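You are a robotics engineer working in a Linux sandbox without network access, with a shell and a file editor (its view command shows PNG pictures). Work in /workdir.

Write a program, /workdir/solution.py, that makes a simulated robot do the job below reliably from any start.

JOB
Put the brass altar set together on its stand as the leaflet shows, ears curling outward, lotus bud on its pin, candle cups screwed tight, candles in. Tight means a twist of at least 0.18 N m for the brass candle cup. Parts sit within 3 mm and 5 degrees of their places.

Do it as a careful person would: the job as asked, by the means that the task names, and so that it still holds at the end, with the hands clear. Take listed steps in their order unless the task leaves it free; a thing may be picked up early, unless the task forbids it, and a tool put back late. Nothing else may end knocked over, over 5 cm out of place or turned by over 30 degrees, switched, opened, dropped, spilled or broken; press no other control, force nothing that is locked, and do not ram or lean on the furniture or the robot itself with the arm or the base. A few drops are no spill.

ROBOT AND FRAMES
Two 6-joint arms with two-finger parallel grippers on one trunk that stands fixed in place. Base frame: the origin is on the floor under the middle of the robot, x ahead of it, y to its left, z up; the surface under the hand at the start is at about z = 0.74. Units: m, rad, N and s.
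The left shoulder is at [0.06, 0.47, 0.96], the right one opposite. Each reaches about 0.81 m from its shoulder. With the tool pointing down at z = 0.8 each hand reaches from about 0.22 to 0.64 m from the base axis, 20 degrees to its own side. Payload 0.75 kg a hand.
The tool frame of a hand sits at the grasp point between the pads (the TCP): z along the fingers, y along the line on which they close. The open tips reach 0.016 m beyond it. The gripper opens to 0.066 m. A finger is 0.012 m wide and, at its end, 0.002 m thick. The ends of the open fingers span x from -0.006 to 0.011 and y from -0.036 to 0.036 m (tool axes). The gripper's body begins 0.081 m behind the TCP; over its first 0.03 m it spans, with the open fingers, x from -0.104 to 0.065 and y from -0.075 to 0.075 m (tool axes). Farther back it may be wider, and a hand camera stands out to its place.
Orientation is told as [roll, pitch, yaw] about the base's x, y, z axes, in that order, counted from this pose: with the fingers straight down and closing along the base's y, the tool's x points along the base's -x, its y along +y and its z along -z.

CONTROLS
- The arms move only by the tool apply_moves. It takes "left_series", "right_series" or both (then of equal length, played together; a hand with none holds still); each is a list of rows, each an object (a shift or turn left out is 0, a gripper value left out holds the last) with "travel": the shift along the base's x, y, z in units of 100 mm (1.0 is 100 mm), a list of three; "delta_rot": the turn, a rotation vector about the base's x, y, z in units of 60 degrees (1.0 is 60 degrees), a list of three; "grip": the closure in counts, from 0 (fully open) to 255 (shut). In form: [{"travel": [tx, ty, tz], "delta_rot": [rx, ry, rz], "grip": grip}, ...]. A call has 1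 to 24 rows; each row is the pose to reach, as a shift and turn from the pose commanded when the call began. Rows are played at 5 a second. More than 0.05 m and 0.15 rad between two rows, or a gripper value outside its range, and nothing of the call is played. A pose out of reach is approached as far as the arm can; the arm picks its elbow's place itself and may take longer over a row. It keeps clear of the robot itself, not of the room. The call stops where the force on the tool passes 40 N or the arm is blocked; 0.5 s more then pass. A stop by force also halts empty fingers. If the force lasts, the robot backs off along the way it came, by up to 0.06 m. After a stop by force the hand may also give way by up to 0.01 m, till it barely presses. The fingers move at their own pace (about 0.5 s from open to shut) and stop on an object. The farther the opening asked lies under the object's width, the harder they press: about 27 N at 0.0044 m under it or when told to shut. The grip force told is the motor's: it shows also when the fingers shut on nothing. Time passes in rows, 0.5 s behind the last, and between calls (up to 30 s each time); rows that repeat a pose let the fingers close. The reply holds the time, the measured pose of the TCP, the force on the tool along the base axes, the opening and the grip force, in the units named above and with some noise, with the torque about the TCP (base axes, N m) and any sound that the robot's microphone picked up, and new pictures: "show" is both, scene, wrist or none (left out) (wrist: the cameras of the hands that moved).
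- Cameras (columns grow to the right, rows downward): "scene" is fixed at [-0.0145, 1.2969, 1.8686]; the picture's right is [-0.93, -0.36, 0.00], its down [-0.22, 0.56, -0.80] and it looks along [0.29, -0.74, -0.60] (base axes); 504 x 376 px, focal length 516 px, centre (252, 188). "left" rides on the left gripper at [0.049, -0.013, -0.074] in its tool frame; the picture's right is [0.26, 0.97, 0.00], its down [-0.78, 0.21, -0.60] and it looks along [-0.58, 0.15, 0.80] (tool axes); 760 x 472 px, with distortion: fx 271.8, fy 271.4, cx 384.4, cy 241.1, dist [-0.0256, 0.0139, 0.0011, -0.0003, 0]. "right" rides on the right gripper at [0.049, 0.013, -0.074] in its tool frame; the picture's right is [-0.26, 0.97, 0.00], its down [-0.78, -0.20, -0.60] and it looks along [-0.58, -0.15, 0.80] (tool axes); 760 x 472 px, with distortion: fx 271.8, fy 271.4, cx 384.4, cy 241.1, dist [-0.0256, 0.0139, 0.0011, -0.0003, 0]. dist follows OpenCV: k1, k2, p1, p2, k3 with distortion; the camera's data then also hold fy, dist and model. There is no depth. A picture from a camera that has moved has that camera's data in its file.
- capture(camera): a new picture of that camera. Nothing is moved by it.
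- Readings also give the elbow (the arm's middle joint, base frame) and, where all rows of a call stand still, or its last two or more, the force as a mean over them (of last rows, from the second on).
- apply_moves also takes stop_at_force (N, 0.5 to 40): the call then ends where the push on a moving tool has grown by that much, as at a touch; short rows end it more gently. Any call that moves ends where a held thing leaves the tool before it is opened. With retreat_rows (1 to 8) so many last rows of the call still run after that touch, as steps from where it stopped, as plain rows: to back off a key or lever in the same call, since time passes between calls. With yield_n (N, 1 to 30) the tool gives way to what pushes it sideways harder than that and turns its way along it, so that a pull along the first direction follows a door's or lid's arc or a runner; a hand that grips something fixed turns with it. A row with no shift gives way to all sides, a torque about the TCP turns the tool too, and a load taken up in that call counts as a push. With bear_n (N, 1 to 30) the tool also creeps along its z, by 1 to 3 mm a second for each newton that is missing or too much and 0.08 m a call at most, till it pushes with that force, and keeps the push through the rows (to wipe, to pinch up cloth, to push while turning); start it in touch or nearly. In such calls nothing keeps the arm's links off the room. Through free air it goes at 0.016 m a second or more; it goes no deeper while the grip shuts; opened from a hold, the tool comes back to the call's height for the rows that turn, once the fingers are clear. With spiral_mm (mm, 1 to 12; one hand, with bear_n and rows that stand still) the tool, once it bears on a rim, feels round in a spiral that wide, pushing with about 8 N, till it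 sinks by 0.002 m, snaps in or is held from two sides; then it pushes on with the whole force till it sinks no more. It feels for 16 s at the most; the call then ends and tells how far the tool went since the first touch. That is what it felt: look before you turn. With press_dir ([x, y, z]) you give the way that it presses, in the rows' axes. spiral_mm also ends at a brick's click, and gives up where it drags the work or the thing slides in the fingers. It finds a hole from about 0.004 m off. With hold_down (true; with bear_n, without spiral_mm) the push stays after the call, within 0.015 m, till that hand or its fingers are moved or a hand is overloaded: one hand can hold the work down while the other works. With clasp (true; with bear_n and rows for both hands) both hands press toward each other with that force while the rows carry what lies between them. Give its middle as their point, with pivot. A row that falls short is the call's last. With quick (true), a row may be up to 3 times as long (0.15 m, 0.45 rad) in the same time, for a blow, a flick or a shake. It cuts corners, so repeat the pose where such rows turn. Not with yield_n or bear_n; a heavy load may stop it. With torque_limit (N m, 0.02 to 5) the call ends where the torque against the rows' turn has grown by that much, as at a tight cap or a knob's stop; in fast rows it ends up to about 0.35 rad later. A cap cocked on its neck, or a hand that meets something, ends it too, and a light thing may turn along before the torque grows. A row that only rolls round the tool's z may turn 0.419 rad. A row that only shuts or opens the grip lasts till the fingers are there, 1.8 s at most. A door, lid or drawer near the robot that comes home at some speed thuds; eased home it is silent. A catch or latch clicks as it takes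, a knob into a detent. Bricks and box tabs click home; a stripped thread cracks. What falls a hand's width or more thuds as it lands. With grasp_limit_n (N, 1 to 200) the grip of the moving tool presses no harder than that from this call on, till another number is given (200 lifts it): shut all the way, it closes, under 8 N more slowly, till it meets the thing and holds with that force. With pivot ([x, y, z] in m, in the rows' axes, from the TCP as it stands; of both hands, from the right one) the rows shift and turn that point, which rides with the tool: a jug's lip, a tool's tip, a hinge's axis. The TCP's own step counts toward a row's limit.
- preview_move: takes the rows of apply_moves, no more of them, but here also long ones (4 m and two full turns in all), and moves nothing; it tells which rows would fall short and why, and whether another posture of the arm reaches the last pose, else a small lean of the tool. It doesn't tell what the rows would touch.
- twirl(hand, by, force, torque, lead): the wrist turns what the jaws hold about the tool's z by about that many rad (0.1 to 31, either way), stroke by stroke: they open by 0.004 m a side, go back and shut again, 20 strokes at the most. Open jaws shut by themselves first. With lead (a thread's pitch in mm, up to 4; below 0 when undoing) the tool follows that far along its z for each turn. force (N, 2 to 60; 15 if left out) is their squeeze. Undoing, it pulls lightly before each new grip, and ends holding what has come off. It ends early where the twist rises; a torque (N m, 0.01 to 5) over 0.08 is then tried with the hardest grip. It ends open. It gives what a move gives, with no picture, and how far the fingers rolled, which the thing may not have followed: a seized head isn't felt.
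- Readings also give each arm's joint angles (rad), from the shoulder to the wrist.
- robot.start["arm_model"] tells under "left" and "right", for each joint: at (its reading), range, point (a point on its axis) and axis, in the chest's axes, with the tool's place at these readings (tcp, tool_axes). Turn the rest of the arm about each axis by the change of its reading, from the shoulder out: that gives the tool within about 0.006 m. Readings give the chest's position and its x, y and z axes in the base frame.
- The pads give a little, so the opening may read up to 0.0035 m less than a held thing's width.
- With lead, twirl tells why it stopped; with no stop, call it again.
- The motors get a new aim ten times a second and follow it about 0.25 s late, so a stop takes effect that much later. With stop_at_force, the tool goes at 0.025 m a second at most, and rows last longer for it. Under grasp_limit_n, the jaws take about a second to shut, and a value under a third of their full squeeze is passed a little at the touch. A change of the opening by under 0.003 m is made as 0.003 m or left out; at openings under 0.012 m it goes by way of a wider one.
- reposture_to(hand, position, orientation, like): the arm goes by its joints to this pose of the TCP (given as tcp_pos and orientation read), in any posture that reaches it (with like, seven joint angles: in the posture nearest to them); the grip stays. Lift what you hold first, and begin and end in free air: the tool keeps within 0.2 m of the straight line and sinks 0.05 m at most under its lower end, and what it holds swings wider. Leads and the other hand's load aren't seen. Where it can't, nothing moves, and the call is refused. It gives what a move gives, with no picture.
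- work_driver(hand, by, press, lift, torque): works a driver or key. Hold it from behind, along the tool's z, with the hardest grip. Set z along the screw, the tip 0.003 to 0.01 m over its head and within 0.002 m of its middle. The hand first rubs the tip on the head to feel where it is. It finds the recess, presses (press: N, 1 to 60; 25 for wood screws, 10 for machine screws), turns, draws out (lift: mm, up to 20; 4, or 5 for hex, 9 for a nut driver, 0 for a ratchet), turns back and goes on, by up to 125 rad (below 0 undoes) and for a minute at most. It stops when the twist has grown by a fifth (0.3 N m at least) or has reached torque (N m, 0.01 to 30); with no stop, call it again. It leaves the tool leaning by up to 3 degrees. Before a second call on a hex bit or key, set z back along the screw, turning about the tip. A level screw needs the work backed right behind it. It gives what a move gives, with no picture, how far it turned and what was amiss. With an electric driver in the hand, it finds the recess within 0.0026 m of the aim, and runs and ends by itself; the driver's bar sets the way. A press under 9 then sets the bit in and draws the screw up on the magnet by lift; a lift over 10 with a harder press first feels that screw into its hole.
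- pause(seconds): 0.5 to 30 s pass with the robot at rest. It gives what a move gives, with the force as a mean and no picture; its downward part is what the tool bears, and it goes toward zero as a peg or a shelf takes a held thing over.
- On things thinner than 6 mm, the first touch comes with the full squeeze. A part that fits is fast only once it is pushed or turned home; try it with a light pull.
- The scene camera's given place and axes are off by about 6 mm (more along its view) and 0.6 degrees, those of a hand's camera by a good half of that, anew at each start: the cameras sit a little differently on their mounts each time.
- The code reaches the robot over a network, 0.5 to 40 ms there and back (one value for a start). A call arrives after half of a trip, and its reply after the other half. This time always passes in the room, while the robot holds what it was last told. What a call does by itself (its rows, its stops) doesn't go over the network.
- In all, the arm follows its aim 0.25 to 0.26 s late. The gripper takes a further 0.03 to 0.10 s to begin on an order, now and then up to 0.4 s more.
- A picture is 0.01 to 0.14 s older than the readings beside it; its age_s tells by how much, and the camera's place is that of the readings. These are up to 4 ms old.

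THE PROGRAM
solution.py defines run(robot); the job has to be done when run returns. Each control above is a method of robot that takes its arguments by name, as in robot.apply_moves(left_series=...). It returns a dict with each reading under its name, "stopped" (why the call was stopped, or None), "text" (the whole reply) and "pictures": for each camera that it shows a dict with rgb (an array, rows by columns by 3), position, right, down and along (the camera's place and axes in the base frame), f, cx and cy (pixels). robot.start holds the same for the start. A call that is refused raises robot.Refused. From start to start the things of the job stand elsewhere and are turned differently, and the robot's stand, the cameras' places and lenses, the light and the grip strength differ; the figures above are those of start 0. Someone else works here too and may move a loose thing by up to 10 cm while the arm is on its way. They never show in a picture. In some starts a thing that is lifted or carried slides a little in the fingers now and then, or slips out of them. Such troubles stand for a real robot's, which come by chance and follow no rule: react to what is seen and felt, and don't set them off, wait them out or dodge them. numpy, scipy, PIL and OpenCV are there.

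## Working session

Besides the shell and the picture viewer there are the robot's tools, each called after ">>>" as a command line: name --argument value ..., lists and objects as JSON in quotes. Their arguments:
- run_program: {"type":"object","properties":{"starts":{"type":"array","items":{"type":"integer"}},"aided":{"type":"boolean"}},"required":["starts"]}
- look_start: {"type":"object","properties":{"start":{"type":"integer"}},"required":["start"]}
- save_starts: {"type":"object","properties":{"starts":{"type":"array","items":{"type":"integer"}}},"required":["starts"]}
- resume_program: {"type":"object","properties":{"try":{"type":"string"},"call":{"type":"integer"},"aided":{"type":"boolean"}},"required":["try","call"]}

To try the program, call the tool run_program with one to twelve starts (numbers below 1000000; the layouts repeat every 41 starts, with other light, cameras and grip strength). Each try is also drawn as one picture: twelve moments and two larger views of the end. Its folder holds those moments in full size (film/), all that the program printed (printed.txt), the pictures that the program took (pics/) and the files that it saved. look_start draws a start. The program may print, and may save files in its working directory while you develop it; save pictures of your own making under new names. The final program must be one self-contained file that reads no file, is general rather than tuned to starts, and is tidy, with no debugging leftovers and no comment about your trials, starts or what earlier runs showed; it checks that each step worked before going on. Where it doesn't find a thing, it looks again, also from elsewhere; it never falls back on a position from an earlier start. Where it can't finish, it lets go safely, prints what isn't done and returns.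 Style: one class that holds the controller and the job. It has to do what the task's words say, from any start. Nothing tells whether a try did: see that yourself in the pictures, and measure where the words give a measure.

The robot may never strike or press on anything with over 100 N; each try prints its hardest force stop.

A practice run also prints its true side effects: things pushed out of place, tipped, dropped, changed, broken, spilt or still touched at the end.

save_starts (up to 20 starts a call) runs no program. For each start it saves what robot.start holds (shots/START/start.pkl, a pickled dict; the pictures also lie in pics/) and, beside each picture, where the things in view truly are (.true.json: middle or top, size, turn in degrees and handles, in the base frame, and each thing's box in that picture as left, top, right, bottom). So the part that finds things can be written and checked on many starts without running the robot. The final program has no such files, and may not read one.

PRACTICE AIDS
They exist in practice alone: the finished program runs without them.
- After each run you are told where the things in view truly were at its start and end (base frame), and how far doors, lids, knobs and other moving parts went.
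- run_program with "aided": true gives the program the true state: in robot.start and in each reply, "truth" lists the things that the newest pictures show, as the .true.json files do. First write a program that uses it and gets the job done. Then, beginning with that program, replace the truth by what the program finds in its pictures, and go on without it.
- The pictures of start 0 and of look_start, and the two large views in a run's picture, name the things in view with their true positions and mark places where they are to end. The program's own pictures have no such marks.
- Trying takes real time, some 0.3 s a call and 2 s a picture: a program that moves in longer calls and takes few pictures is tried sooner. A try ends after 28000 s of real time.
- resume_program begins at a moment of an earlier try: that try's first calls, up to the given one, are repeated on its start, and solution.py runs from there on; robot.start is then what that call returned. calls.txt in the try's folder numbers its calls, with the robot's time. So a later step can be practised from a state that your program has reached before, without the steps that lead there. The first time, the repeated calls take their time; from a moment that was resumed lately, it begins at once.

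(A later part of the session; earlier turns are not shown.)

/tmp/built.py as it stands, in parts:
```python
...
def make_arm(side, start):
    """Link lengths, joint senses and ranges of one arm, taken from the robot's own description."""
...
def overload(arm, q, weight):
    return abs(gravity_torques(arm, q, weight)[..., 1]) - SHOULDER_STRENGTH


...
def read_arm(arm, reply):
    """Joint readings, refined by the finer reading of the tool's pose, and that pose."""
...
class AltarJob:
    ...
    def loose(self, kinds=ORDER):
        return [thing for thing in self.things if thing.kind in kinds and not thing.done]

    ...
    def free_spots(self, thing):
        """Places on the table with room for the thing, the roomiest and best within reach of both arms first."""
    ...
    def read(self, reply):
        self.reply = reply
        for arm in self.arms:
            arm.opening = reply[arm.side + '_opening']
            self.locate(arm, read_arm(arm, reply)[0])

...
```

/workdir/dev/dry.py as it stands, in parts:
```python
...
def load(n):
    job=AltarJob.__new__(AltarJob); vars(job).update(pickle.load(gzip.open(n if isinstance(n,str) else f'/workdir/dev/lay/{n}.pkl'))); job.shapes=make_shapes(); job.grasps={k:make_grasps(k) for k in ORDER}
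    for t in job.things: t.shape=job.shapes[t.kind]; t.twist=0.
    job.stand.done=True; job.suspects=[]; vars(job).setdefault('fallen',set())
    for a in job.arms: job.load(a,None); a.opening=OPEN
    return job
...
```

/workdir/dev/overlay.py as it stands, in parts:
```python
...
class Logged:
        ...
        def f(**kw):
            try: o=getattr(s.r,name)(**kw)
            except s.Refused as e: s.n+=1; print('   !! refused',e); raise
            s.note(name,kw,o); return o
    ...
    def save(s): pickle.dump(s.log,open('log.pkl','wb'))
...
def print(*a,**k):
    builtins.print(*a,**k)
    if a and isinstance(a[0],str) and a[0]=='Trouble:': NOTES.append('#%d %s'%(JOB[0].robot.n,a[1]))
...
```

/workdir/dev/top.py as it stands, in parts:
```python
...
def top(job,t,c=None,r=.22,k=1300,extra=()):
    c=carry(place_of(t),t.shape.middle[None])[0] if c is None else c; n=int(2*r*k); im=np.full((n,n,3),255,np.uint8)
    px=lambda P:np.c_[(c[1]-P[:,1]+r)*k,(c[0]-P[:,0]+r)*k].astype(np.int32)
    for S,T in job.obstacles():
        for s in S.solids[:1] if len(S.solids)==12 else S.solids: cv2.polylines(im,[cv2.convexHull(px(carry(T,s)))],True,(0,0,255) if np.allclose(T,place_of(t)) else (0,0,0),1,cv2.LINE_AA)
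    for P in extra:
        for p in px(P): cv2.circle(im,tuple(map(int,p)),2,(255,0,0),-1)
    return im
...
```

```bash
cd /workdir && cat src/a_head.py src/g_plan.py
```

```text
"""Puts the brass altar set together on its stand with two soft arms and their hand cameras."""
import itertools
from types import SimpleNamespace as Record

import cv2
import numpy as np
from numpy.linalg import inv, norm
from scipy.linalg import block_diag
from scipy.ndimage import gaussian_filter, maximum_filter
from scipy.optimize import linear_sum_assignment
from scipy.sparse.csgraph import dijkstra
from scipy.spatial import ConvexHull
from scipy.spatial.transform import Rotation

MM = 0.001
DEG = np.pi / 180
TABLE = 0.74
UP = np.array([0.0, 0.0, 1.0])


# ---------------------------------------------------------------- rigid frames

def frame(place=(0, 0, 0), axes=np.eye(3)):
    """Homogeneous frames from places and axes; both may be stacks."""
    place, axes = np.asarray(place, float), np.asarray(axes, float)
    pose = np.zeros(np.broadcast_shapes(place.shape[:-1], axes.shape[:-2]) + (4, 4))
    pose[..., :3, :3], pose[..., :3, 3], pose[..., 3, 3] = axes, place, 1
    return pose


def turn(vector):
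    return Rotation.from_rotvec(np.reshape(vector, (-1, 3))).as_matrix().reshape(np.shape(vector) + (3,))


def euler(order, *angles):
    """Axes after turns about the named axes, each taken along by the turns before it."""
    axes = np.eye(3)
    for name, angle in zip(order, angles):
        cross, angle = np.cross(np.eye(3), np.eye(3)['XYZ'.index(name)]), np.asarray(angle)[..., None, None]
        axes = axes @ (np.eye(3) + np.sin(angle) * cross + (1 - np.cos(angle)) * (cross @ cross))
    return axes


def upright(x, y, z, yaw=0.0):
    return frame(np.stack(np.broadcast_arrays(x, y, z), -1), euler('Z', yaw))


def pointing(tilt, heading, roll=0.0):
    """Tool axes with the fingers tilted from straight down toward a heading."""
    return euler('ZYZ', heading, np.pi - tilt, roll)


def carry(pose, points):
    return np.asarray(points) @ pose[..., :3, :3].swapaxes(-1, -2) + pose[..., None, :3, 3]


def shifted(pose, shift):
    return frame(pose[..., :3, 3] + shift, pose[..., :3, :3])


def nudged(pose, step):
    """The pose after a shift and a turn about its own origin, both in the outer axes."""
    return frame(pose[..., :3, 3] + step[..., :3], turn(step[..., 3:]) @ pose[..., :3, :3])


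def gap(goal, pose):
    """The step that nudges pose onto goal."""
    rotation = Rotation.from_matrix(goal[..., :3, :3] @ pose[..., :3, :3].swapaxes(-1, -2))
    return np.concatenate([goal[..., :3, 3] - pose[..., :3, 3], rotation.as_rotvec()], -1)


def wrap(angle):
    return (angle + np.pi) % (2 * np.pi) - np.pi


# ---------------------------------------------------------------- arm kinematics

def make_arm(side, start):
    """Link lengths, joint senses and ranges of one arm, taken from the robot's own description."""
    model = start['arm_model'][side]
    index = [i for i, axis in enumerate(model['axis']) if norm(axis) > 0.5]
    points, axes = np.array(model['point'])[index], np.array(model['axis'])[index]
    upper, fore, hand = points[2] - points[1], points[4] - points[2], model['tcp'] - points[4]
    sense = np.sign([axes[0, 2], 1, 1, axes[3] @ fore, 1, axes[5] @ hand])
    outward = np.cross(axes[1], UP)
    return Record(
        side=side, index=index, sense=sense, shoulder=points[1] + start['chest position'],
        upper=norm(upper), fore=norm(fore), hand=norm(hand),
        crank=np.arctan2(upper @ outward, upper[2]) - model['at'][index[1]],
        limits=np.sort(np.array(model['range'])[index] * sense[:, None]).T)


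def forward(arm, q):
    """Tool poses for joint angles: waist, shoulder, elbow, forearm roll, wrist pitch, wrist roll."""
    waist, shoulder, elbow, *wrist = np.moveaxis(q, -1, 0)
    fore = euler('ZY', waist, shoulder + elbow)
    axes = fore @ euler('ZYZ', *wrist)
    upper = euler('ZY', waist, shoulder + arm.crank)
    return frame(arm.shoulder + arm.upper * upper[..., 2] + arm.fore * fore[..., 2] + arm.hand * axes[..., 2], axes)


def inverse(arm, pose, near=np.zeros(6)):
    """Joint angles for tool poses, the wrist on the branch nearer to `near`; the elbow is straight out of reach."""
    x, y, z = np.moveaxis(pose[..., :3, 3] - arm.hand * pose[..., :3, 2] - arm.shoulder, -1, 0)
    span = np.sqrt(x * x + y * y + z * z)
    bend = np.arccos(np.clip((span ** 2 - arm.upper ** 2 - arm.fore ** 2) / (2 * arm.upper * arm.fore), -1, 1))
    lean = np.arccos(z / span) - np.arctan2(arm.fore * np.sin(bend), arm.upper + arm.fore * np.cos(bend))
    waist = np.arctan2(y, x)
    m = euler('ZY', waist, lean + bend).swapaxes(-1, -2) @ pose[..., :3, :3]
    roll = np.arctan2(m[..., 1, 2], m[..., 0, 2])
    twist = wrap(np.arctan2(m[..., 1, 0] - m[..., 0, 1], m[..., 0, 0] + m[..., 1, 1]) - roll)
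    flip = abs(wrap(roll - near[..., 3])) > np.pi / 2
    pitch = np.arccos(np.clip(m[..., 2, 2], -1, 1)) * (1 - 2 * flip)
    return np.stack([waist, lean - arm.crank, bend + arm.crank,
                     wrap(roll + np.pi * flip), pitch, wrap(twist + np.pi * flip)], -1)


def gravity_torques(arm, q, load=0.0):
    """The torques on the joints from the weight of the arm and of a load at the TCP."""
    upper, fore = euler('ZY', q[..., 0], q[..., 1] + arm.crank), euler('ZY', q[..., 0], q[..., 1] + q[..., 2])
    wrist = fore @ euler('ZY', q[..., 3], q[..., 4])
    hand = wrist @ euler('Z', q[..., 5]) @ (HAND_MOMENT + load * arm.hand * UP)
    lower = hand + (FORE_MOMENT + load * arm.fore) * fore[..., 2]
    whole = lower + (UPPER_MOMENT + load * arm.upper) * upper[..., 2]
    pairs = zip((whole, whole, lower, hand, hand, hand),
                (UP, fore[..., 1], fore[..., 1], fore[..., 2], wrist[..., 1], wrist[..., 2]))
    return np.stack([moment[..., 0] * axis[..., 1] - moment[..., 1] * axis[..., 0] for moment, axis in pairs], -1)


UPPER_MOMENT, FORE_MOMENT, HAND_MOMENT = 6.6, 4.5, np.array([-0.07, 0.0, 0.7])
SHOULDER_STRENGTH = 12.1  # N m; the shoulder holds more, but does not lift it
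SOFTNESS = np.array([0.1, 0.135, 0.1, 0.6, 0.45, 0.6]) * DEG  # per N m
FRICTION = np.array([0.07, 0.18, 0.18, 0.15, 0.17, 0.2]) * DEG  # of the unloaded joints
LAG_DOUBT = np.array([[0.1, 0.25, 0.2, 0.2, 0.2, 0.2], [0.06, 0.18, 0.15, 0.1, 0.1, 0.1]]).T * DEG
JOINTS, BASE, PLAY, SLACK = slice(0, 6), slice(6, 12), slice(12, 15), slice(15, 21)
ARM_DOUBT = np.r_[np.array([1.5, 1, 1, 3, 3, 3.5]) * DEG, np.array([5, 5, 2]) * MM, [0.4 * DEG] * 3,
                  [0.6 * DEG] * 3, [0.8 * MM] * 3, [0.25 * DEG] * 3]


def joint_lags(arm, q):
    """Each joint's sag under the weight that it bears, and its friction, which grows with that weight."""
    sag = -SOFTNESS * gravity_torques(arm, q, arm.weight)
    return sag + arm.lags[:, 0], FRICTION + 0.55 * abs(sag) + arm.lags[:, 1]


def joint_errors(arm, errors, q):
    """The joints' offsets, with the play of the wrist taken up by the hand's weight."""
    return errors[JOINTS] + np.r_[0, 0, 0, errors[PLAY]] * np.tanh(gravity_torques(arm, q) / 0.03)


def base_error(arm, errors):
    return nudged(frame(arm.shoulder), errors[BASE]) @ frame(-arm.shoulder)


def true_pose(arm, q, errors=None):
    """Where the tool really is at joint readings q."""
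    errors = arm.errors if errors is None else errors
    return nudged(base_error(arm, errors) @ forward(arm, q + joint_errors(arm, errors, q)), errors[SLACK])


def joints_for(arm, pose, near=np.zeros(6)):
    """The joint readings at which the tool really has this pose."""
    q = inverse(arm, inv(base_error(arm, arm.errors)) @ nudged(pose, -arm.errors[SLACK]), near)
    return q - joint_errors(arm, arm.errors, q - arm.errors[JOINTS])


def give(arm):
    """How far the tool gives way upward to a push of one newton."""
    return SOFTNESS @ (gravity_torques(arm, arm.q, 1) - gravity_torques(arm, arm.q)) ** 2


def overload(arm, q, weight):
    return abs(gravity_torques(arm, q, weight)[..., 1]) - SHOULDER_STRENGTH


def sparing_joints(arm, poses):
    """Joint readings for nearby poses; where the shoulder can't lift its load, the tool leans back so that it needn't."""
    leans = np.outer(np.arange(0, 30, 0.25) * DEG, np.r_[0, 0, 0, euler('Z', arm.q[0])[:, 1]])
    q = joints_for(arm, nudged(poses[:, None], leans), arm.q)
    able = (overload(arm, q, arm.weight) < 0) | (q[..., 1] > arm.q[1] - 0.3 * DEG)
    return q[np.arange(len(q)), able.argmax(1)]


def read_arm(arm, reply):
    """Joint readings, refined by the finer reading of the tool's pose, and that pose."""
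    q = np.array(reply[arm.side + '_joint angles'])[arm.index] * arm.sense
    pose = frame(reply[arm.side + '_tcp_pos'], euler('ZYX', *reply[arm.side + '_orientation'][::-1]) @ pointing(0, 0))
    weight = np.array([1, 1, 1, 0.1, 0.1, 0.1]) * 10
    here = forward(arm, q)
    slope = gap(forward(arm, q + 1e-5 * np.eye(6)), here).T / 1e-5 * weight[:, None]
    return q + np.linalg.solve(slope.T @ slope + np.eye(6), slope.T @ (gap(pose, here) * weight)), pose

    # ------------------------------------------------------------ planning

    def finished(self, kind):
        """The poses that the parts of a kind have in the finished set."""
        if kind == 'stand':
            return [place_of(self.stand)]
        return [pose @ local for pose in self.finished(MOUNTS[kind][0]) for local in mounts(kind)]

    def obstacles(self, without=(), built=()):
        """What stands in the way, with the kinds in `built` thought of as already in their places."""
        return (self.scenery([*without, *(thing for thing in self.things if thing.kind in built)]) + self.fixtures
                + self.suspects + [(self.shapes[kind], pose) for kind in built for pose in self.finished(kind)])

    def path_costs(self, arm, paths, openings, obstacles, weight=0.0):
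        """Costs of straight paths (paths, waypoints) of the tool."""
        costs, openings = np.full(len(paths), UNFIT), np.broadcast_to(openings, paths.shape[:2])
        above = np.nonzero((hand_centres(paths[:, 2], openings[:, 2])[..., 2] - HAND.radii).min(1) > TABLE)[0]
        for first in range(0, len(above), 400):
            fit = above[first:first + 400]
            q = joints_for(arm, paths[fit], joints_for(arm, paths[fit, paths.shape[1] // 2])[:, None])
            costs[fit] = strain(arm, q, weight)
            fit, q = fit[costs[fit] < UNFIT], q[costs[fit] < UNFIT]
            gaps = clearances(*arm_spheres(arm, q, openings[fit]), obstacles, 0.015).min(-1)
            costs[fit] = np.where((gaps < 0.5 * MM).any(0), UNFIT, costs[fit] + 2 * ((1 - gaps / 0.015) ** 3).sum(0))
        return costs

    def handlings(self, arm, thing, pose, rise, grasps=None, built=()):
        """For each grasp, the least cost of taking or leaving the thing at a pose, and the tool's path for it."""
        grasps = grasps or self.grasps[thing.kind]
        tools = pose @ grasps.turns[:, None] @ grasps.poses
        upward = UP - tools[..., :3, 1] * tools[..., 2:3, 1] - 0.01 * tools[..., :3, 2]
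        aways = [-tools[..., :3, 2]] + [upward / norm(upward, axis=-1, keepdims=True)] * (thing.kind != 'ear')
        paths = np.concatenate([handling_path(tools, away, rise * UP) for away in aways])
        widths = np.tile(grasps.widths, len(paths))[:, None]
        costs = self.path_costs(arm, paths.reshape(-1, 6, 4, 4), np.where(np.arange(6) < 3, open_for(widths), widths),
                                self.obstacles([thing], built), WEIGHTS[thing.kind]).reshape(paths.shape[:2])
        costs[len(tools):] += 0.3
        return costs.min(0), paths[costs.argmin(0), np.arange(costs.shape[1])]

    def mounted(self, kind):
        return [thing for thing in self.things if thing.kind == kind and thing.done]

    def loose(self, kinds=ORDER):
        return [thing for thing in self.things if thing.kind in kinds and not thing.done]

    def seats(self, kind):
        """The free places for parts of a kind, each on its parent, with the depth to which a part goes in."""
        seats = [Record(parent=parent, local=local, depth=MOUNTS[kind][3] * MM, final=True)
                 for parent in self.mounted(MOUNTS[kind][0]) for local in mounts(kind)]
        return [seat for seat in seats
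                if all(norm(gap(place_of(thing), place_of(seat))[:3]) > 0.02 for thing in self.mounted(kind))]

    def best_move(self, thing, takes, seat):
        """The cheapest way to bring a thing to a seat in one grasp, given each arm's ways to take it."""
        moves = [Record(cost=UNFIT)]
        for arm, (costs, paths) in takes:
            if costs.min() < UNFIT:
                leave = self.handlings(arm, thing, place_of(seat), seat.depth + HOVER)[0]
                total = costs + leave + self.grasps[thing.kind].dislikes
                i = total.argmin()
                moves.append(Record(cost=total[i], thing=thing, arm=arm, grasp=i, path=paths[i], seat=seat))
        return min(moves, key=cost_of)

    def takes(self, thing, pose, built=()):
        """Each arm's ways to take a thing at a pose; those in which the shoulder can't lift it cost more."""
        ways = [(arm, self.handlings(arm, thing, pose, LIFT, built=built)) for arm in self.arms]
        for arm, (costs, paths) in ways:
            costs += np.interp(overload(arm, joints_for(arm, paths[:, 2]), WEIGHTS[thing.kind]), (0.8, 2), (0, 8))
        return ways

    def free_spots(self, thing):
        """Places on the table with room for the thing, the roomiest and best within reach of both arms first."""
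        spots = self.table[(self.table[:, 0] < 0.66) & (abs(self.table[:, 1]) < 0.4)]
        width = norm(thing.shape.corners[:, :2], axis=1).max() + (0.025 if tumbled(thing) else 0.008 * (thing.kind == 'ear'))
        room = clearances(spots[:, None] + (TABLE + 0.015) * UP, np.array([width]), self.obstacles([thing]), 0.05).min(0)
        reach = np.max([norm(spots[:, :2] - arm.shoulder[:2], axis=1) for arm in self.arms], 0)
        chosen = []
        for i in np.argsort(reach - 2 * room):
            if room[i] > 0.01 and all(norm(spots[i] - spot) > 0.04 for spot in chosen):
                chosen.append(spots[i])
        return chosen

    def halts(self, thing):
        """Groups of places at which a thing can be set down on its way: the holder's slots, then spots on the table."""
        taken = [place_of(other)[:3, 3] for other in self.things if other.kind == 'ear' and other is not thing]
        for holder in [other for other in self.things if other.kind == 'holder' and thing.kind == 'ear']:
            slots = [Record(parent=holder, local=upright(x * MM, 0, HOLDER_TOP * MM, yaw), depth=EAR_PEG * MM, final=False)
                     for x in SLOTS for yaw in (0, np.pi)]
            yield [slot for slot in slots if all(norm(place_of(slot)[:3, 3] - place) > 0.02 for place in taken)]
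        for spot in self.free_spots(thing)[:40:4 if tumbled(thing) else 1]:
            yield [Record(parent=None, local=shifted(rest, spot), depth=0.0, final=False) for rest in ways_down(thing)]

    def best_relay(self, thing, takes, seat=None):
        """The cheapest way to set a thing down where it can be taken anew and, given its seat, brought there."""
        best, dislikes = Record(cost=UNFIT), self.grasps[thing.kind].dislikes
        leaves = [dislikes + (self.handlings(arm, thing, place_of(seat), seat.depth + HOVER)[0] if seat else 0)
                  for arm in self.arms]
        for tried, halts in enumerate(self.halts(thing)):
            if best.cost < 3 + tried / 2:
                break
            for halt in halts:
                ways = self.takes(thing, place_of(halt))
                onward = min((costs + leave).min() for (_, (costs, _)), leave in zip(ways, leaves))
                if tumbled(thing):
                    rise, fall = (halt.local - place_of(thing))[2, 2], 1 - halt.local[2, 2]
                    onward = 3 * fall + min(onward, 15 + 15 * fall if rise > 0.3 else 40 + 5 * fall)
                for (arm, (costs, paths)), (_, (there, _)) in zip(takes, ways):
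                    total = costs + there + dislikes + onward
                    i = total.argmin()
                    if total[i] < best.cost:
                        best = Record(cost=total[i], thing=thing, arm=arm, grasp=i, path=paths[i], seat=halt)
        best.cost += RELAY_COST / 2
        return best

    def awkwardness(self, thing, pose):
        """How hard a thing would be to take at a pose, by the grasps that are left, the reach, and the room round it."""
        efforts = np.sort([costs + self.grasps[thing.kind].dislikes for _, (costs, _) in self.takes(thing, pose)], None)
        middle = carry(pose, thing.shape.middle[None])
        reach = min(norm((middle - arm.shoulder)[0, :2]) for arm in self.arms)
        room = clearances(middle, np.zeros(1), self.obstacles([thing]), 0.08).min()
        return efforts[:5].mean() / 5 + 60 * abs(reach - 0.52) + 200 * (0.08 - room)

    def best_push(self, thing):
        """The best way to push a part that can't be taken along the table, or round, so that it can."""
        pose, others, pushes = place_of(thing), self.obstacles([thing]), [Record(cost=UNFIT)]
        middle = carry(pose, thing.shape.middle[None])[0]
        points = carry(pose, np.linspace(*thing.shape.ends.swapaxes(0, 1), 5).reshape(-1, 3)) - middle
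        axes = pointing(*lattice((60, 6), (90, 15), (60, 30)).T * DEG)
        for heading, side, length in itertools.product(np.arange(0, 360, 20) * DEG, (-1, 0, 1), (0.045, 0.02)):
            way = euler('Z', heading)
            step = length * np.r_[(1 - 0.6 * abs(side)) * way[:, 0], -side * DEG / MM * UP]
            slides = nudged(frame(middle), np.outer((0.3, 0.65, 1), step))
            if clearances(carry(slides, 0.8 * points), np.zeros(len(points)), others).min() == 0:
                continue
            ahead, aside, up = (points @ way).T
            offset = 0.6 * side * (side * aside).max()
            start = middle + way @ (ahead[abs(aside - offset) < 0.012].min() - 0.012, offset, min(up.min() + 0.013, 0))
            paths = handling_path(frame(start - axes @ PAD_END * MM, axes), (UP - axes[..., 2]) / 2, (length + 0.01) * way[:, 0])
            paths = paths[clearances(hand_centres(paths[:, :3], PUSH_OPENING), HAND.radii, [(thing.shape, pose)]).min((0, 2)) > MM]
            costs = np.array([self.path_costs(arm, paths, PUSH_OPENING, others) for arm in self.arms])
            if (costs < UNFIT).any():
                i, j = np.unravel_index(costs.argmin(), costs.shape)
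                cost = costs.min() / 3 + self.awkwardness(thing, slides[-1] @ shifted(pose, -middle))
                pushes.append(Record(cost=cost, thing=thing, arm=self.arms[i], path=paths[j], seat=None))
        return min(pushes, key=cost_of)

    def next_move(self, kind):
        """Shares the loose parts of a kind out among their seats and tells the best move to make now."""
        parts, seats = self.loose([kind]), self.seats(kind)
        if not parts:
            raise RuntimeError(f'the next {kind} does not show')
        takes = [self.takes(part, place_of(part)) for part in parts]
        moves = [[self.best_move(part, ways, seat) for seat in seats] for part, ways in zip(parts, takes)]
        for with_relays in (False, True):
            costs = np.array([[move.cost + 3 * norm(gap(place_of(part), place_of(seat))[:3])
                               for move, seat in zip(row, seats)] for row, part in zip(moves, parts)])
            chosen = [moves[i][j] for i, j in zip(*linear_sum_assignment(costs))]
            if with_relays or max(move.cost for move in chosen) < RELAY_COST:
                break
            moves = [[min(move, self.best_relay(part, ways, seat), key=cost_of) if move.cost > RELAY_COST else move
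                      for move, seat in zip(row, seats)] for row, part, ways in zip(moves, parts, takes)]
        move = min(chosen, key=cost_of)
        if move.cost >= UNFIT:
            move = min([move] + [self.best_push(part) for part in parts if not part.parent], key=cost_of)
        if move.cost >= UNFIT:
            raise RuntimeError(f'no way found to bring the next {kind} to its place')
        return move

    def early_move(self, thing):
        """A move that fetches a thing out from where the parts mounted before it would block it; None if not needed."""
        def effort(takes):
            return min((costs + self.grasps[thing.kind].dislikes).min() for _, (costs, _) in takes)

        later = effort(self.takes(thing, place_of(thing), ORDER[:ORDER.index(thing.kind)]))
        if later > RELAY_COST:
            takes = self.takes(thing, place_of(thing))
            if effort(takes) < min(later - RELAY_COST / 2, UNFIT / 2):
                move = self.best_relay(thing, takes)
                return move if move.cost < UNFIT else None

    def best_stroke(self, cup):
        """The arm, the half angle and the middle tool pose of the best stroke about a cup's axis."""
        grasps, strokes, place = self.grasps['cup'], [], place_of(cup)[:3, 3]
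        holds = (grasps.turns[:, None] @ grasps.poses[grasps.dislikes < 2]).reshape(-1, 4, 4)
        entries = handling_path(upright(*place) @ holds, -holds[:, :3, 2], 0)[:, :3]
        for arm, half in itertools.product(self.arms, np.array([110, 80, 60, 42, 30]) * DEG):
            sweeps = upright(*place, np.linspace(half, -half, 7)) @ holds[:, None]
            costs = np.max([self.path_costs(arm, paths, open_for(grasps.widths[0]), self.obstacles([cup]))
                            for paths in (entries, sweeps)], 0) + 3 / half + 5 * norm(holds[:, :2, 2], axis=1)
            i = costs.argmin()
            strokes.append(Record(cost=costs[i], cup=cup, arm=arm, half=half, hold=holds[i], path=entries[i]))
        if min(map(cost_of, strokes)) >= UNFIT:
            raise RuntimeError('no way found to turn the cup')
        return min(strokes, key=cost_of)

    def room(self, arm, q):
        """For joint readings: how far the hand and what it holds are from everything, and where a fingertip is."""
        centres, radii = arm_spheres(arm, q, np.full(len(q), arm.opening))
        if arm.held:
            corners = arm.held.shape.corners[::7 if arm.held.kind in TURNED else 1]
            centres = np.concatenate([centres, carry(true_pose(arm, q) @ arm.held.local, corners)], 1)
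            radii = np.r_[radii, np.zeros(len(corners))]
        gaps = clearances(centres, radii, self.obstacles([arm.held]), BERTH).min(0)
        return np.minimum(gaps, (centres[..., 2] - radii).min(1) - TABLE), centres[:, 0]

    def route(self, arm, goal):
        """Joint waypoints to `goal` that keep clear of everything, and keep a load low and level where they can."""
        def crowding(q):
            gaps, tips = self.room(arm, q)
            wanted = np.minimum((end_gaps - 2 * MM + 0.15 * norm(tips[:, None] - ends, axis=2)).min(1), BERTH - MM)
            return np.maximum(wanted - gaps, 0) / np.maximum(wanted, 8 * MM)

        def lean(q):
            return np.arccos((true_pose(arm, q) @ arm.held.local)[:, 2, 2].min()) if arm.held else 0

        nodes = np.vstack([arm.q, goal, stations(arm, goal)])
        end_gaps, ends = self.room(arm, nodes[:2])
        nodes = nodes[crowding(nodes) < 0.3]
        heights = np.maximum(true_pose(arm, nodes)[:, 2, 3] - ends[:, 2].min(), 0) * bool(arm.held)
        costs = (abs(nodes[:, None] - nodes).max(2) + 0.5) * (1 + 12 * (heights[:, None] + heights))
        checked = set()
        while True:
            way, previous = [1], dijkstra(costs, indices=0, return_predecessors=True)[1]
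            while way[0]:
                way.insert(0, previous[way[0]])
            legs = set(zip(way, way[1:])) - checked
            if not legs:
                return nodes[way[1:]]
            for i, j in legs:
                q = np.linspace(nodes[i], nodes[j], int((abs(nodes[j] - nodes[i]) / ROUTE_STEPS).max()) + 2)
                hoisted = (overload(arm, q, arm.weight) > 0).mean() * max(q[0, 1] - q[-1, 1], 0)
                worst, tipped = crowding(q).max(), max(lean(q) - lean(nodes[:2]) - 15 * DEG, 0)
                costs[i, j] += 20 * worst + 200 * worst ** 3 + 8 * hoisted / DEG + 4 * arm.weight * tipped
            checked |= legs
```

```bash
cd /workdir && cat src/d_grasps.py; grep -E "PICK|Trouble|STROKE|SURVEY" runs/040_start133/printed.txt | cut -c1-150 | head -40
```

```text
# ---------------------------------------------------------------- grasps and the room that a hand needs

ORDER = ('bell', 'vase', 'pan', 'neck', 'cup', 'pot', 'ear', 'lid', 'bud', 'candle')
STACK = {'bell': 36, 'vase': 66, 'pan': 111, 'neck': 126, 'cup': 150}
MOUNTS = {  # what a part sits on, its places along that, its height over it, and how deep it goes in (mm)
    **{kind: ('stand', (-ROD_SPAN, ROD_SPAN), height, ROD_TOP - height) for kind, height in STACK.items()},
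    'pot': ('stand', (0,), 30, 8.8), 'ear': ('pot', (-SOCKET_SPAN, SOCKET_SPAN), SOCKET_TOP, EAR_PEG),
    'lid': ('pot', (0,), 67, 7), 'bud': ('lid', (0,), 39.4, 10.6), 'candle': ('cup', (0,), 16, 18)}
WEIGHTS = dict(zip(ORDER, (2.9, 1.9, 1.9, 0.6, 1.1, 5.3, 0.7, 2.5, 0.9, 0.1)))
ROUND_GRIPS = {  # heights on a part's axis at which the pads take it, the best first, and its width (mm)
    'bell': ((5, 28), 46), 'vase': ((25, 31, 42), 34), 'pan': ((13,), 58), 'neck': ((12.5, 20), 24),
    'cup': ((14, 24), 31), 'bud': ((16, 21), 27), 'candle': ((42,), 13), 'lid': ((35,), 22)}
BACK_OFF, LIFT, HOVER, BERTH, PUSH_OPENING = np.array([55, 45, 20, 31, 6]) * MM
ROUTE_STEPS = np.array([1.5, 1.5, 2, 4, 4, 8]) * DEG
FULL_SQUEEZE, WAX_SQUEEZE = 200, 14
UNFIT, RELAY_COST, TIGHT, OPEN, PATIENCE, STEPS = 100.0, 7.0, 0.18, 0.066, 5, 40
PARK = np.array([0, -15, 100, 0, 75, 0]) * DEG
TOUR = (  # the left tool's place, tilt, inward heading and roll for each picture of the table; mirrored for the right
    (0.37, 0.17, 1, -20, -20, -10), (0.33, 0.24, 1, -15, 30, 0), (0.39, 0.28, 1, -25, 40, -10),
    (0.35, 0.21, 1, -25, 80, -10), (0.48, 0.27, 1, -20, 70, 10), (0.48, 0.25, 1, -25, 90, -30),
    (0.44, 0.40, 1, -15, 60, -30), (0.40, 0.28, 1.02, 25, 55, 0))
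PAD, PAD_END = np.array([2, 0, 9.5]), np.array([2, 0, 12])
STEP_UNITS = np.repeat([MM, DEG], 3)
IN_HAND = np.array([1.5, 0.6, 1.5, 1, 3, 1.5]) * STEP_UNITS
CREEP = np.array([0.5, 0.2, 0.5, 0.3, 1.5, 0.3]) * STEP_UNITS
SLIDE = np.array([5, 1, 5, 4, 14, 4]) * STEP_UNITS
SPIRAL = np.array([0.65 * MM * k ** 0.5 * euler('Z', 3.14 * k ** 0.5)[:, 0] for k in range(1, 31)]).reshape(-1, 3, 3)


def count_of(kind):
    return 1 if kind in ('holder', 'pot', 'lid', 'bud') else 2


def mounts(kind):
    """The poses that parts of a kind have on what they sit on."""
    _, places, height, _ = MOUNTS[kind]
    return [upright(x * MM, 0, height * MM, np.pi * (x < 0)) for x in places]


def pad_grasp(point, closing, approach, pad=PAD):
    """The tool pose that lays a point of the pads, given in mm, on a point of a part."""
    axes = np.c_[np.cross(closing, approach), closing, approach]
    return frame((point - axes @ pad) * MM, axes)


def tip_depth(tilt):
    """How far, in mm, the tips of tilted fingers reach below the middle of the pads."""
    return 5.8 * np.cos(tilt) + 5.1 * abs(np.sin(tilt))


def make_grasps(kind):
    """Tool poses in the part's frame, with the part's width and a dislike for each."""
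    grasps = []
    if kind in ROUND_GRIPS:
        heights, width = ROUND_GRIPS[kind]
        ways = [(tilt * DEG, height, PAD, ((tilt - 40) * DEG) ** 2 + 2 * rank) for rank, height in enumerate(heights)
                for tilt in [0, 12, 22, 30, 37, 44, 51, 58] + [68, 78] * (kind == 'candle')]
        ways += [(tilt * DEG, heights[0], PAD_END if kind == 'candle' else PAD, 3.5)
                 for tilt in (range(-90, 91, 15) if kind == 'lid' else np.arange(-180, 180, 7.5))]
        for (tilt, height, pad, dislike), heading in itertools.product(ways, range(0, 180, 15 if kind == 'lid' else 180)):
            _, closing, approach = pointing(tilt, heading * DEG).T
            height = max(height, 3.5 + 30 * (kind == 'lid') + tip_depth(tilt))
            if kind == 'pan' and abs(tilt) > np.pi / 2:
                height = 13 - tip_depth(np.pi - tilt)
            grasps.append((pad_grasp(height * UP, closing, approach, pad), width, dislike))
        if kind in ('vase', 'neck', 'cup', 'bud'):
            length = TURNED[kind][0][-1][-1][1]
            grasps += [(pad_grasp(length / 2 * UP, side * UP, np.array([1, 0, 0])), length, 5) for side in (-1, 1)]
    elif kind == 'pot':
        for tilt in np.arange(-40, 41, 10) * DEG:
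            _, closing, approach = pointing(tilt, 0).T
            grasps.append((pad_grasp(np.array([0, 0, 57]), closing, approach, PAD_END), 55, tilt ** 2))
        for tilt, side in itertools.product(np.arange(0, 41, 10) * DEG, (-1, 1)):
            _, closing, approach = pointing(tilt, side * np.pi / 2).T
            point = np.array([46.6, side * 10 * np.sin(tilt), 55 + 7 * np.sin(tilt)])
            grasps.append((pad_grasp(point, closing, approach, PAD_END), 21, 2.5))
    else:
        normal, along, side = euler('Y', 23 * DEG)[:, 0], euler('Y', 23 * DEG)[:, 2], np.array([0, 1, 0])
        for sign, angle in itertools.product((-1, 1), np.arange(-105, 106, 15) * DEG):
            approach = np.sin(angle) * side - np.cos(angle) * along
            inset = np.sign(angle) * 4.5 * abs(np.sin(2 * angle))
            if abs(angle) > 40 * DEG:
                pose = pad_grasp(np.array([4.8, -inset, 18.1]), sign * normal, approach)
                grasps.append((pose, 11, 0.3 + (abs(angle) < 50 * DEG)))
            if abs(angle) < 70 * DEG:
                pose = pad_grasp(np.array([4.8, 0, 18.1]), sign * side, pointing(angle, 0)[:, 2])
                curl_hides_peg = pose[0, 0] > 0
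                grasps.append((pose, 16, 0.3 * angle ** 2 + 2 * curl_hides_peg))
    poses, widths, dislikes = map(np.array, zip(*grasps))
    yaws = np.arange(0, 360, 7.5 if kind in TURNED else 360 if kind == 'ear' else 180) * DEG
    return Record(poses=poses, widths=widths * MM, dislikes=dislikes, turns=upright(0, 0, 0, yaws))


def hand_spheres():
    """Spheres that fill the shut hand: centres, radii, and the side to which each moves as the hand opens."""
    spheres = []
    for z, side in itertools.product((14.5, 10, 5, 0, -7, -15, -25, -37, -51, -68), (-1, 1)):
        radius = min(1.2 + 0.17 * (15 - z), 10)
        low, high = max(-4 - 0.34 * (15 - z), -27) + radius, min(9 + 0.22 * (15 - z), 25) - radius
        spheres += [(x, side * (radius + 0.099 * (15 - z)), z, radius, side) for x in np.linspace(low, high, 3)]
    spheres += [(0, y, -98, 24, 0) for y in (-56, -28, 0, 28, 56)]
    spheres += [(x, y, z, radius, 0) for y in (-12, 12)
                for x, z, radius in ((48, -92, 24), (24, -100, 24), (-40, -112, 25), (-80, -113, 28))]
    spheres += [(0, 0, z, 45, 0) for z in (-135, -170, -205)]
    spheres = np.array(spheres, float)
    return Record(centres=spheres[:, :3] * MM, radii=spheres[:, 3] * MM, sides=spheres[:, 4])


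HAND = hand_spheres()


def hand_centres(tools, openings):
    return carry(tools, HAND.centres + np.multiply.outer(np.multiply.outer(openings, HAND.sides), [0, 0.5, 0]))


def arm_spheres(arm, q, openings):
    """Centres and radii of spheres on the hand and the forearm."""
    tools = true_pose(arm, q)
    wrist = tools[..., :3, 3] - arm.hand * tools[..., :3, 2]
    fore = euler('ZY', q[..., 0], q[..., 1] + q[..., 2])[..., 2]
    forearm = wrist[..., None, :] - fore[..., None, :] * np.array([0.05, 0.1, 0.16])[:, None]
    return np.concatenate([hand_centres(tools, openings), forearm], -2), np.r_[HAND.radii, [0.04] * 3]


def clearances(centres, radii, obstacles, far=0.03):
    """For each obstacle, the least distance of each set of spheres from it, up to `far`."""
    gaps = []
    for shape, pose in obstacles:
        points = (centres - pose[:3, 3]) @ pose[:3, :3]
        low, high = shape.corners.min(0), shape.corners.max(0)
        near = (abs(points - (low + high) / 2) < (high - low) / 2 + radii[:, None] + far).all(-1)
        distance = np.full(near.shape, np.inf)
        distance[near] = distance_to(shape, points[near])
        gaps.append(np.minimum((distance - radii).min(-1), far))
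    return np.array(gaps)


def strain(arm, q, weight):
    """How awkward joint paths (paths, waypoints, joints) are for straight moves; UNFIT where they can't be done."""
    bend, pitch = q[..., 2] - arm.crank, abs(q[..., 4])
    margin = np.minimum(q - arm.limits[0], arm.limits[1] - q).min(-1)
    unfit = ((bend < 16 * DEG) | (bend > 150 * DEG) | (pitch < 12 * DEG) | (margin < 0)).any(-1)
    unfit |= (abs(np.diff(q[..., 3::2], axis=-2)) > 55 * DEG).any((-2, -1))
    cost = (np.maximum(50 * DEG - bend, 0) / (25 * DEG)) ** 2 + (np.maximum(bend - 120 * DEG, 0) / (20 * DEG)) ** 2
    cost += (np.maximum(30 * DEG - pitch, 0) / (14 * DEG)) ** 2 + 0.1 * (q[..., 3] ** 2 + q[..., 5] ** 2)
    cost += (np.maximum(8 * DEG - margin, 0) / (7 * DEG)) ** 2
    return np.where(unfit, UNFIT, cost.max(-1) + np.interp(overload(arm, q, weight).max(-1), (-0.4, 0.2, 3), (0, 1.5, 4)))


def handling_path(tools, away, shift):
    """The waypoints of a grasp, a release or a push: along `away` while empty, along `shift` with the part."""
    empty = [shifted(tools, share * BACK_OFF * away) for share in (1, 0.45, 0)]
    return np.stack(empty + [shifted(tools, share * shift) for share in (0.3, 0.65, 1)], -3)


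def stations(arm, goal):
    """Joint readings that a way to `goal` may lead through: over and beside the straight way, or easing the shoulder."""
    shares = np.array([0, 1, 0.5] + [0.25, 0.5, 0.75] * bool(arm.held))[:, None]
    line = arm.q + shares * (goal - arm.q)
    poses = true_pose(arm, line[:3])
    poses, ends = np.concatenate([poses, nudged(poses[0], shares[3:] * gap(poses[1], poses[0]))]), poses[:2, 2, 3]
    shifts = np.array([(x, y, z) for x, y in ((0, 0), (0.1, 0), (-0.1, 0), (0, 0.1), (0, -0.1))
                       for z in (*ends, 0.87, 0.94, 1.01, 1.08) if z >= ends.min()])
    q = joints_for(arm, shifted(poses, shifts[:, None] - poses[:, :3, 3] * UP), line).reshape(-1, 6)
    if overload(arm, arm.q, arm.weight) > 0:
        eased = arm.q + lattice((15, 15), (0, 1), (30, 10), (0, 1), (90, 18), (0, 1)) * DEG
        eased = eased[(eased[:, 2] < arm.q[2]) & ((overload(arm, eased, arm.weight) < 0) | (eased[:, 4] == arm.q[4]))]
        q = np.vstack([q, eased])
    return q[((q > arm.limits[0] + 3 * DEG) & (q < arm.limits[1])).all(1) & (q[:, 2] > arm.crank + 8 * DEG)]


def open_for(width):
    return np.minimum(width + 16 * MM, OPEN)
SURVEY 1 cpu 21: holder(413,-352) pot(469,163) lid(445,-42) ear(412,-421) ear(304,-285) candle(413,-314) candle(413,-270) pan(580,273) pan(555,-502) b
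PICK bud right at [ 688.  -175.6] cost 5.6 tilt 37 head 29 -> relay [350.  90.]
Trouble: the bud has slipped
SURVEY 2 cpu 50: holder(412,-352) pot(469,163) lid(445,-42) ear(303,-285) ear(412,-421) candle(413,-314) candle(413,-270) pan(580,272) pan(555,-502) b
PICK bud right at [ 684.  -177.3] cost 8.0 tilt 29 head 34 -> relay [390.  70.]
PICK bell left at [344.9  -1.8] cost 2.5 tilt 37 head -90 -> seat [584.3  92.2]
PICK bell right at [ 720.6 -404.2] cost 3.1 tilt 58 head -15 -> seat [ 583.9 -177.7]
PICK vase right at [ 560.1 -302.8] cost 0.1 tilt 22 head 30 -> seat [ 583.8 -177.7]
PICK vase left at [367.3 211.6] cost 0.6 tilt 44 head 0 -> seat [584.5  92.3]
PICK pan right at [ 554.6 -502.4] cost 0.2 tilt 22 head -31 -> seat [ 583.8 -177.6]
PICK pan left at [580.5 272.2] cost 0.3 tilt 30 head -51 -> seat [584.5  92.4]
PICK neck right at [ 408.5 -113. ] cost 1.1 tilt 22 head 75 -> seat [ 583.9 -177.6]
Trouble: the neck is not where it was
SURVEY 3 cpu 14: holder(413,-352) pot(469,163) lid(445,-42) ear(303,-285) ear(412,-421) candle(413,-314) candle(413,-270) cup(474,48) cup(592,426) bud
PICK neck right at [ 361.5 -192.2] cost 1.2 tilt 22 head 90 -> seat [ 584.1 -177.7]
PICK neck left at [578.9 350.8] cost 1.4 tilt 30 head 22 -> seat [584.9  92.3]
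PICK cup right at [474.   47.8] cost 0.1 tilt 30 head 45 -> seat [ 584.2 -177.7]
PICK cup right at [ 583.6 -178.2] cost 0.0 tilt 38 head 30 -> seat [ 584.2 -177.8]
STROKE right half 60 tilt 22 cost 5.5
PICK cup left at [591.7 425.7] cost 0.4 tilt 30 head 30 -> seat [584.7  91.9]
STROKE left half 42 tilt 37 cost 7.5
PICK pot left at [468.9 163. ] cost 21.1 tilt 10 head -93 -> relay [380. 160.]
PICK pot right at [382.  158.5] cost 17.4 tilt 40 head 54 -> seat [584.1 -42.4]
Trouble: the right arm has met something
Trouble: the right arm has met something
Trouble: the right arm has met something
Trouble: the right arm has met something
Trouble: the right arm has met something
Trouble: the right arm has met something
Trouble: the right arm has met something
Trouble: the right arm has met something
Trouble: the right arm has met something
Trouble: the right arm has met something
```

```bash
cd /workdir/dev && cat dry.py top.py rt.py; grep CK ../runs/040_start133/printed.txt | tail -3; for d in ../runs/03[5-8]_* ../runs/040*; do n=${d##*start}; echo -n "$(basename $d) L$((n%41)): "; grep "PICK pot" $d/printed.txt | sed 's/PICK pot//; s/  */ /g' | tr '\n' ';' | cut -c1-230; echo; done 2>/dev/null | grep cost
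```

```text
"""dry.py [layouts]: planner dry runs"""
from lib import *
import gzip
from multiprocessing import Pool
def load(n):
    job=AltarJob.__new__(AltarJob); vars(job).update(pickle.load(gzip.open(n if isinstance(n,str) else f'/workdir/dev/lay/{n}.pkl'))); job.shapes=make_shapes(); job.grasps={k:make_grasps(k) for k in ORDER}
    for t in job.things: t.shape=job.shapes[t.kind]; t.twist=0.
    job.stand.done=True; job.suspects=[]; vars(job).setdefault('fallen',set())
    for a in job.arms: job.load(a,None); a.opening=OPEN
    return job
def describe(m):
    T=m.path[2]; return '%s%s%s %.1f'%(m.thing.kind[:3],m.arm.side[0].upper(),'' if m.seat.final else '>' if m.seat.parent is None else '>H',m.cost)
def mount(job,thing,seat): job.restate(thing,place_of(seat),doubt(1),seat.parent); thing.done=seat.final; thing.seat=seat
def dry(job,until=None,quiet=4):
    out=[]
    for m in filter(None,map(job.early_move,[t for t in job.things if t.kind in ORDER and not t.done])): out.append('early '+describe(m)); mount(job,m.thing,m.seat)
    for kind in ORDER:
        if kind==until: break
        for _ in range(7):
            if not job.seats(kind): break
            try: m=job.next_move(kind)
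            except RuntimeError as e:
                m=Record(thing=[t for t in job.things if t.kind==kind and not t.done][0],seat=job.seats(kind)[0]); out.append('FAIL %s%s'%(kind,(place_of(m.thing)[:2,3]-job.stand.local[:2,3]).round(3)))
            else:
                if m.cost>quiet or not m.seat.final: out.append(describe(m))
            mount(job,m.thing,m.seat)
            if kind=='cup' and m.thing.done:
                s=job.best_stroke(m.thing)
                if s.cost>7: out.append('stroke %.0f h%.0f'%(s.cost,np.degrees(s.half)))
    return out
def one(n):
    job=load(n); t=time.time(); o=dry(job); return '%d %s %ds: '%(n,job.stand.local[:2,3],time.time()-t)+' | '.join(o)
LAY=sorted(int(os.path.basename(f)[:-4]) for f in glob.glob('/workdir/dev/lay/*.pkl'))
if __name__=='__main__':
    for r in Pool(2).imap(one,[int(a) for a in sys.argv[1:]] or LAY): print(r,flush=True)
from f1 import *
def top(job,t,c=None,r=.22,k=1300,extra=()):
    c=carry(place_of(t),t.shape.middle[None])[0] if c is None else c; n=int(2*r*k); im=np.full((n,n,3),255,np.uint8)
    px=lambda P:np.c_[(c[1]-P[:,1]+r)*k,(c[0]-P[:,0]+r)*k].astype(np.int32)
    for S,T in job.obstacles():
        for s in S.solids[:1] if len(S.solids)==12 else S.solids: cv2.polylines(im,[cv2.convexHull(px(carry(T,s)))],True,(0,0,255) if np.allclose(T,place_of(t)) else (0,0,0),1,cv2.LINE_AA)
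    for P in extra:
        for p in px(P): cv2.circle(im,tuple(map(int,p)),2,(255,0,0),-1)
    return im
if __name__=='__main__':
    ims=[]
    for a in sys.argv[1:]:
        k,i=a.split(':'); i=int(i); ims.append(label(top(*scene(LAY[i%len(LAY)],k,POSES[k][0],i)),a))
    save(ims,3)
"""rt.py layouts: routes in a dry run"""
from dry import *
def go(job,arm,q,out,tag):
    calls=[0]; room=job.room
    def counted(*a): calls[0]+=1; return room(*a)
    job.room=counted; t=time.process_time(); way=job.route(arm,q); t=time.process_time()-t; del job.room
    pts=np.vstack([arm.q,way]); Q=np.vstack([np.linspace(a,b,20) for a,b in zip(pts,pts[1:])]); g=job.room(arm,Q)[0]
    h=np.degrees((np.maximum(-np.diff(Q[:,1]),0)*(overload(arm,Q[1:],arm.weight)>0)).sum())
    out.append((t,'%s n%d z%s g%.0f/%.0f%s'%(tag,calls[0],'-'.join('%.0f'%z for z in (true_pose(arm,pts)[:,2,3]-TABLE)*100),g.min()*1e3,min(g[0],g[-1])*1e3,' HOIST %.1f'%h if h>.3 else ''),bool(arm.held))); job.locate(arm,q)
def one(n):
    job=load(n); out=[]
    for kind in ORDER:
        while job.seats(kind):
            m=job.next_move(kind); a=m.arm
            for o in job.arms:
                if o is not a and abs(o.q-PARK).max()>.1: go(job,o,PARK,out,'park')
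            go(job,a,joints_for(a,m.path[0],joints_for(a,m.path[2])),out,'to '+kind)
            job.locate(a,joints_for(a,m.path[2],a.q)); job.restate(m.thing,place_of(m.thing),IN_HAND,a); job.load(a,m.thing); a.opening=job.grasps[kind].widths[m.grasp]
            job.locate(a,sparing_joints(a,m.path[5:])[0]); c,p=job.release_path(a,m.seat)
            go(job,a,joints_for(a,p[5],joints_for(a,p[2])),out,describe(m))
            job.load(a,None); mount(job,m.thing,m.seat); a.opening=open_for(a.opening); job.locate(a,joints_for(a,p[0],a.q))
    return '%d cpu %.0f max %.1f: '%(n,sum(o[0] for o in out),max(o[0] for o in out))+' | '.join(o[1] for o in out if o[2] or o[0]>1.5)
if __name__=='__main__':
    for r in Pool(2).imap(one,[int(a) for a in sys.argv[1:]]): print(r,flush=True)
PICK pot left at [468.9 163. ] cost 21.1 tilt 10 head -93 -> relay [380. 160.]
CK #1010 t=1325 rss 603 
PICK pot right at [382.  158.5] cost 17.4 tilt 40 head 54 -> seat [584.1 -42.4]
035_start44 L3:  left at [317. 186.3] cost 2.8 tilt 20 head 3 -> seat [481.8 55.5];
036_start44 L3:  left at [317.3 186.5] cost 2.8 tilt 20 head 3 -> seat [482. 55.3];
037_start84 L2:  left at [272. 173.7] cost 3.0 tilt 10 head -46 -> seat [425.8 6.3];
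037_start88 L6:  left at [346.4 316.1] cost 4.0 tilt 20 head 30 -> seat [476.6 9.4];
037_start90 L8:  left at [347. 197.2] cost 10.0 tilt 20 head -177 -> relay [350. 99.6]; left at [345.5 246.7] cost 5.4 tilt 40 head -154 -> seat [591.7 56.3]; left at [376.4 262. ] cost 6.9 tilt 39 head 168 -> seat [591.8 56.3]; left at [394.3 26
037_start95 L13:  left at [234.8 91.5] cost 7.3 tilt 20 head -31 -> seat [478.8 -42.4];
038_start104 L22:  right at [428.6 92.4] cost 8.5 tilt 40 head 12 -> seat [577.5 -48.5]; right at [396.7 0.5] cost 5.8 tilt 40 head 18 -> seat [577.6 -48.3];
038_start131 L8:  left at [416.7 153.8] cost 5.8 tilt 40 head 20 -> seat [582.1 60.4];
038_start83 L1:  left at [293.9 252.9] cost 6.1 tilt 40 head -167 -> seat [474.6 -45.9];
038_start86 L4:  left at [439.6 324.2] cost 6.0 tilt 20 head -20 -> seat [589.2 104.5];
038_start91 L9:  left at [303.7 249.1] cost 4.1 tilt 20 head 23 -> seat [481.9 8.3];
038_start92 L10:  left at [468.9 163.1] cost 12.4 tilt 30 head -93 -> relay [440. 70.]; right at [443.5 66.7] cost 8.2 tilt 40 head 19 -> seat [584.3 -41.9];
040_start124 L1:  left at [293.9 252.7] cost 6.1 tilt 40 head -167 -> seat [474.6 -47.3];
040_start133 L10:  left at [468.9 163. ] cost 21.1 tilt 10 head -93 -> relay [380. 160.]; right at [382. 158.5] cost 17.4 tilt 40 head 54 -> seat [584.1 -42.4];
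```

```bash
cd /workdir/dev && cat > ov.py <<'EOF'
from dry import *
import re
for tag in ['037_start90','037_start95','038_start104','038_start92','038_start131','038_start86','038_start83','040_start133']:
    L=pickle.load(open(f'../runs/{tag}/log.pkl','rb')) if os.path.exists(f'../runs/{tag}/log.pkl') else None
    if not L: continue
    txt=open(f'../runs/{tag}/printed.txt').read(); byn={d['n']:d for _,_,d in L}
    for m in re.finditer(r'PICK pot (\w+).*?-> (\w+).*?grip #\d+ .*?grip #(\d+) .*?grip #(\d+) ',txt,re.S):
        arm=make_arm(m[1],L[0][2]); q=read_arm(arm,byn[int(m[3])])[0]; q2=read_arm(arm,byn[int(m[4])])[0]
        print(tag,m[1],m[2],np.degrees(q).round(),'over %.2f'%overload(arm,q,5.3),'->',np.degrees(q2).round(),'over %.2f'%overload(arm,q2,5.3),'Trouble' in m[0])
EOF
timeout 200 python ov.py; ls lay | wc -l
```

```text
037_start90 left relay [ -9.  40.  88. -23.  87. -27.] over -1.74 -> [-36.  27.  60. -17. 104. -48.] over -1.20 True
037_start90 left seat [-35.  16.  77. -16.  98. -46.] over -2.51 -> [-33.  64.  36.  -6. 119.  -7.] over 0.78 True
037_start95 left seat [-65.  17. 123.  28.  26. -58.] over -3.76 -> [-53.  58.  41.  17.  69. -57.] over 2.02 False
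038_start104 right seat [ 64.  55.  60. -43.  43.  71.] over 1.78 -> [ 60.  37.  97. -62.  25.  87.] over -0.60 True
038_start104 right seat [ 60.  37.  96. -61.  25.  87.] over -0.59 -> [ 45.  49.  66. -43.  39.  68.] over 1.52 False
038_start92 left relay [-26.  36.  92. -38.  48.  94.] over -0.95 -> [-41.  36.  93. -33.  29.  58.] over -0.48 False
038_start92 right seat [ 58.  50.  69. -42.  38.  72.] over 1.28 -> [ 43.  51.  61. -38.  45.  70.] over 1.65 False
038_start131 left seat [ -55.   28.  112.   60.   46. -120.] over -2.73 -> [-42.  48.  67.  41.  42. -68.] over 1.36 False
038_start86 left seat [-12.  19. 121.  -8.  26.  10.] over -3.51 -> [-33.  52.  52.  12.  64. -40.] over 1.59 False
038_start83 left seat [-32.  35.  99. -27.  80. 149.] over -2.62 -> [-53.  33.  82.  15.  72.  10.] over -1.00 True
040_start133 left relay [-34.  38.  82. -10.  56.  67.] over -0.45 -> [-45.  26. 106.   3.  39.  -9.] over -2.20 False
040_start133 right seat [60. 60. 49. -6. 33. 14.] over 2.58 -> [ 56.  38.  92. -39.  72. 133.] over -1.63 True
18
```

```bash
cd /workdir/dev && ls ../runs/040_start133/ck | sort -n | tail -3; cat > t1.py <<'EOF'
from top import *
n=sorted(int(f[:-4]) for f in os.listdir('../runs/040_start133/ck'))[-2]
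job=load(f'../runs/040_start133/ck/{n}.pkl'); pot=job.loose(['pot'])[0]
sp=np.array(job.free_spots(pot)); print((sp[:20,:2]*100).round().astype(int).tolist())
save([top(job,pot,np.array([.5,0,0]),.45,900,[job.table[::3],])],1)
EOF
timeout 300 python t1.py
```

```text
854.pkl
981.pkl
1010.pkl
[[35, -15], [35, 19], [39, -15], [39, 20], [36, 23], [43, 19], [43, -16], [38, 16], [42, 23], [44, 15], [35, 27], [39, 26], [46, 23], [43, 27], [38, 30], [50, 25], [35, 33], [47, 19], [47, 28], [42, 31]]
```

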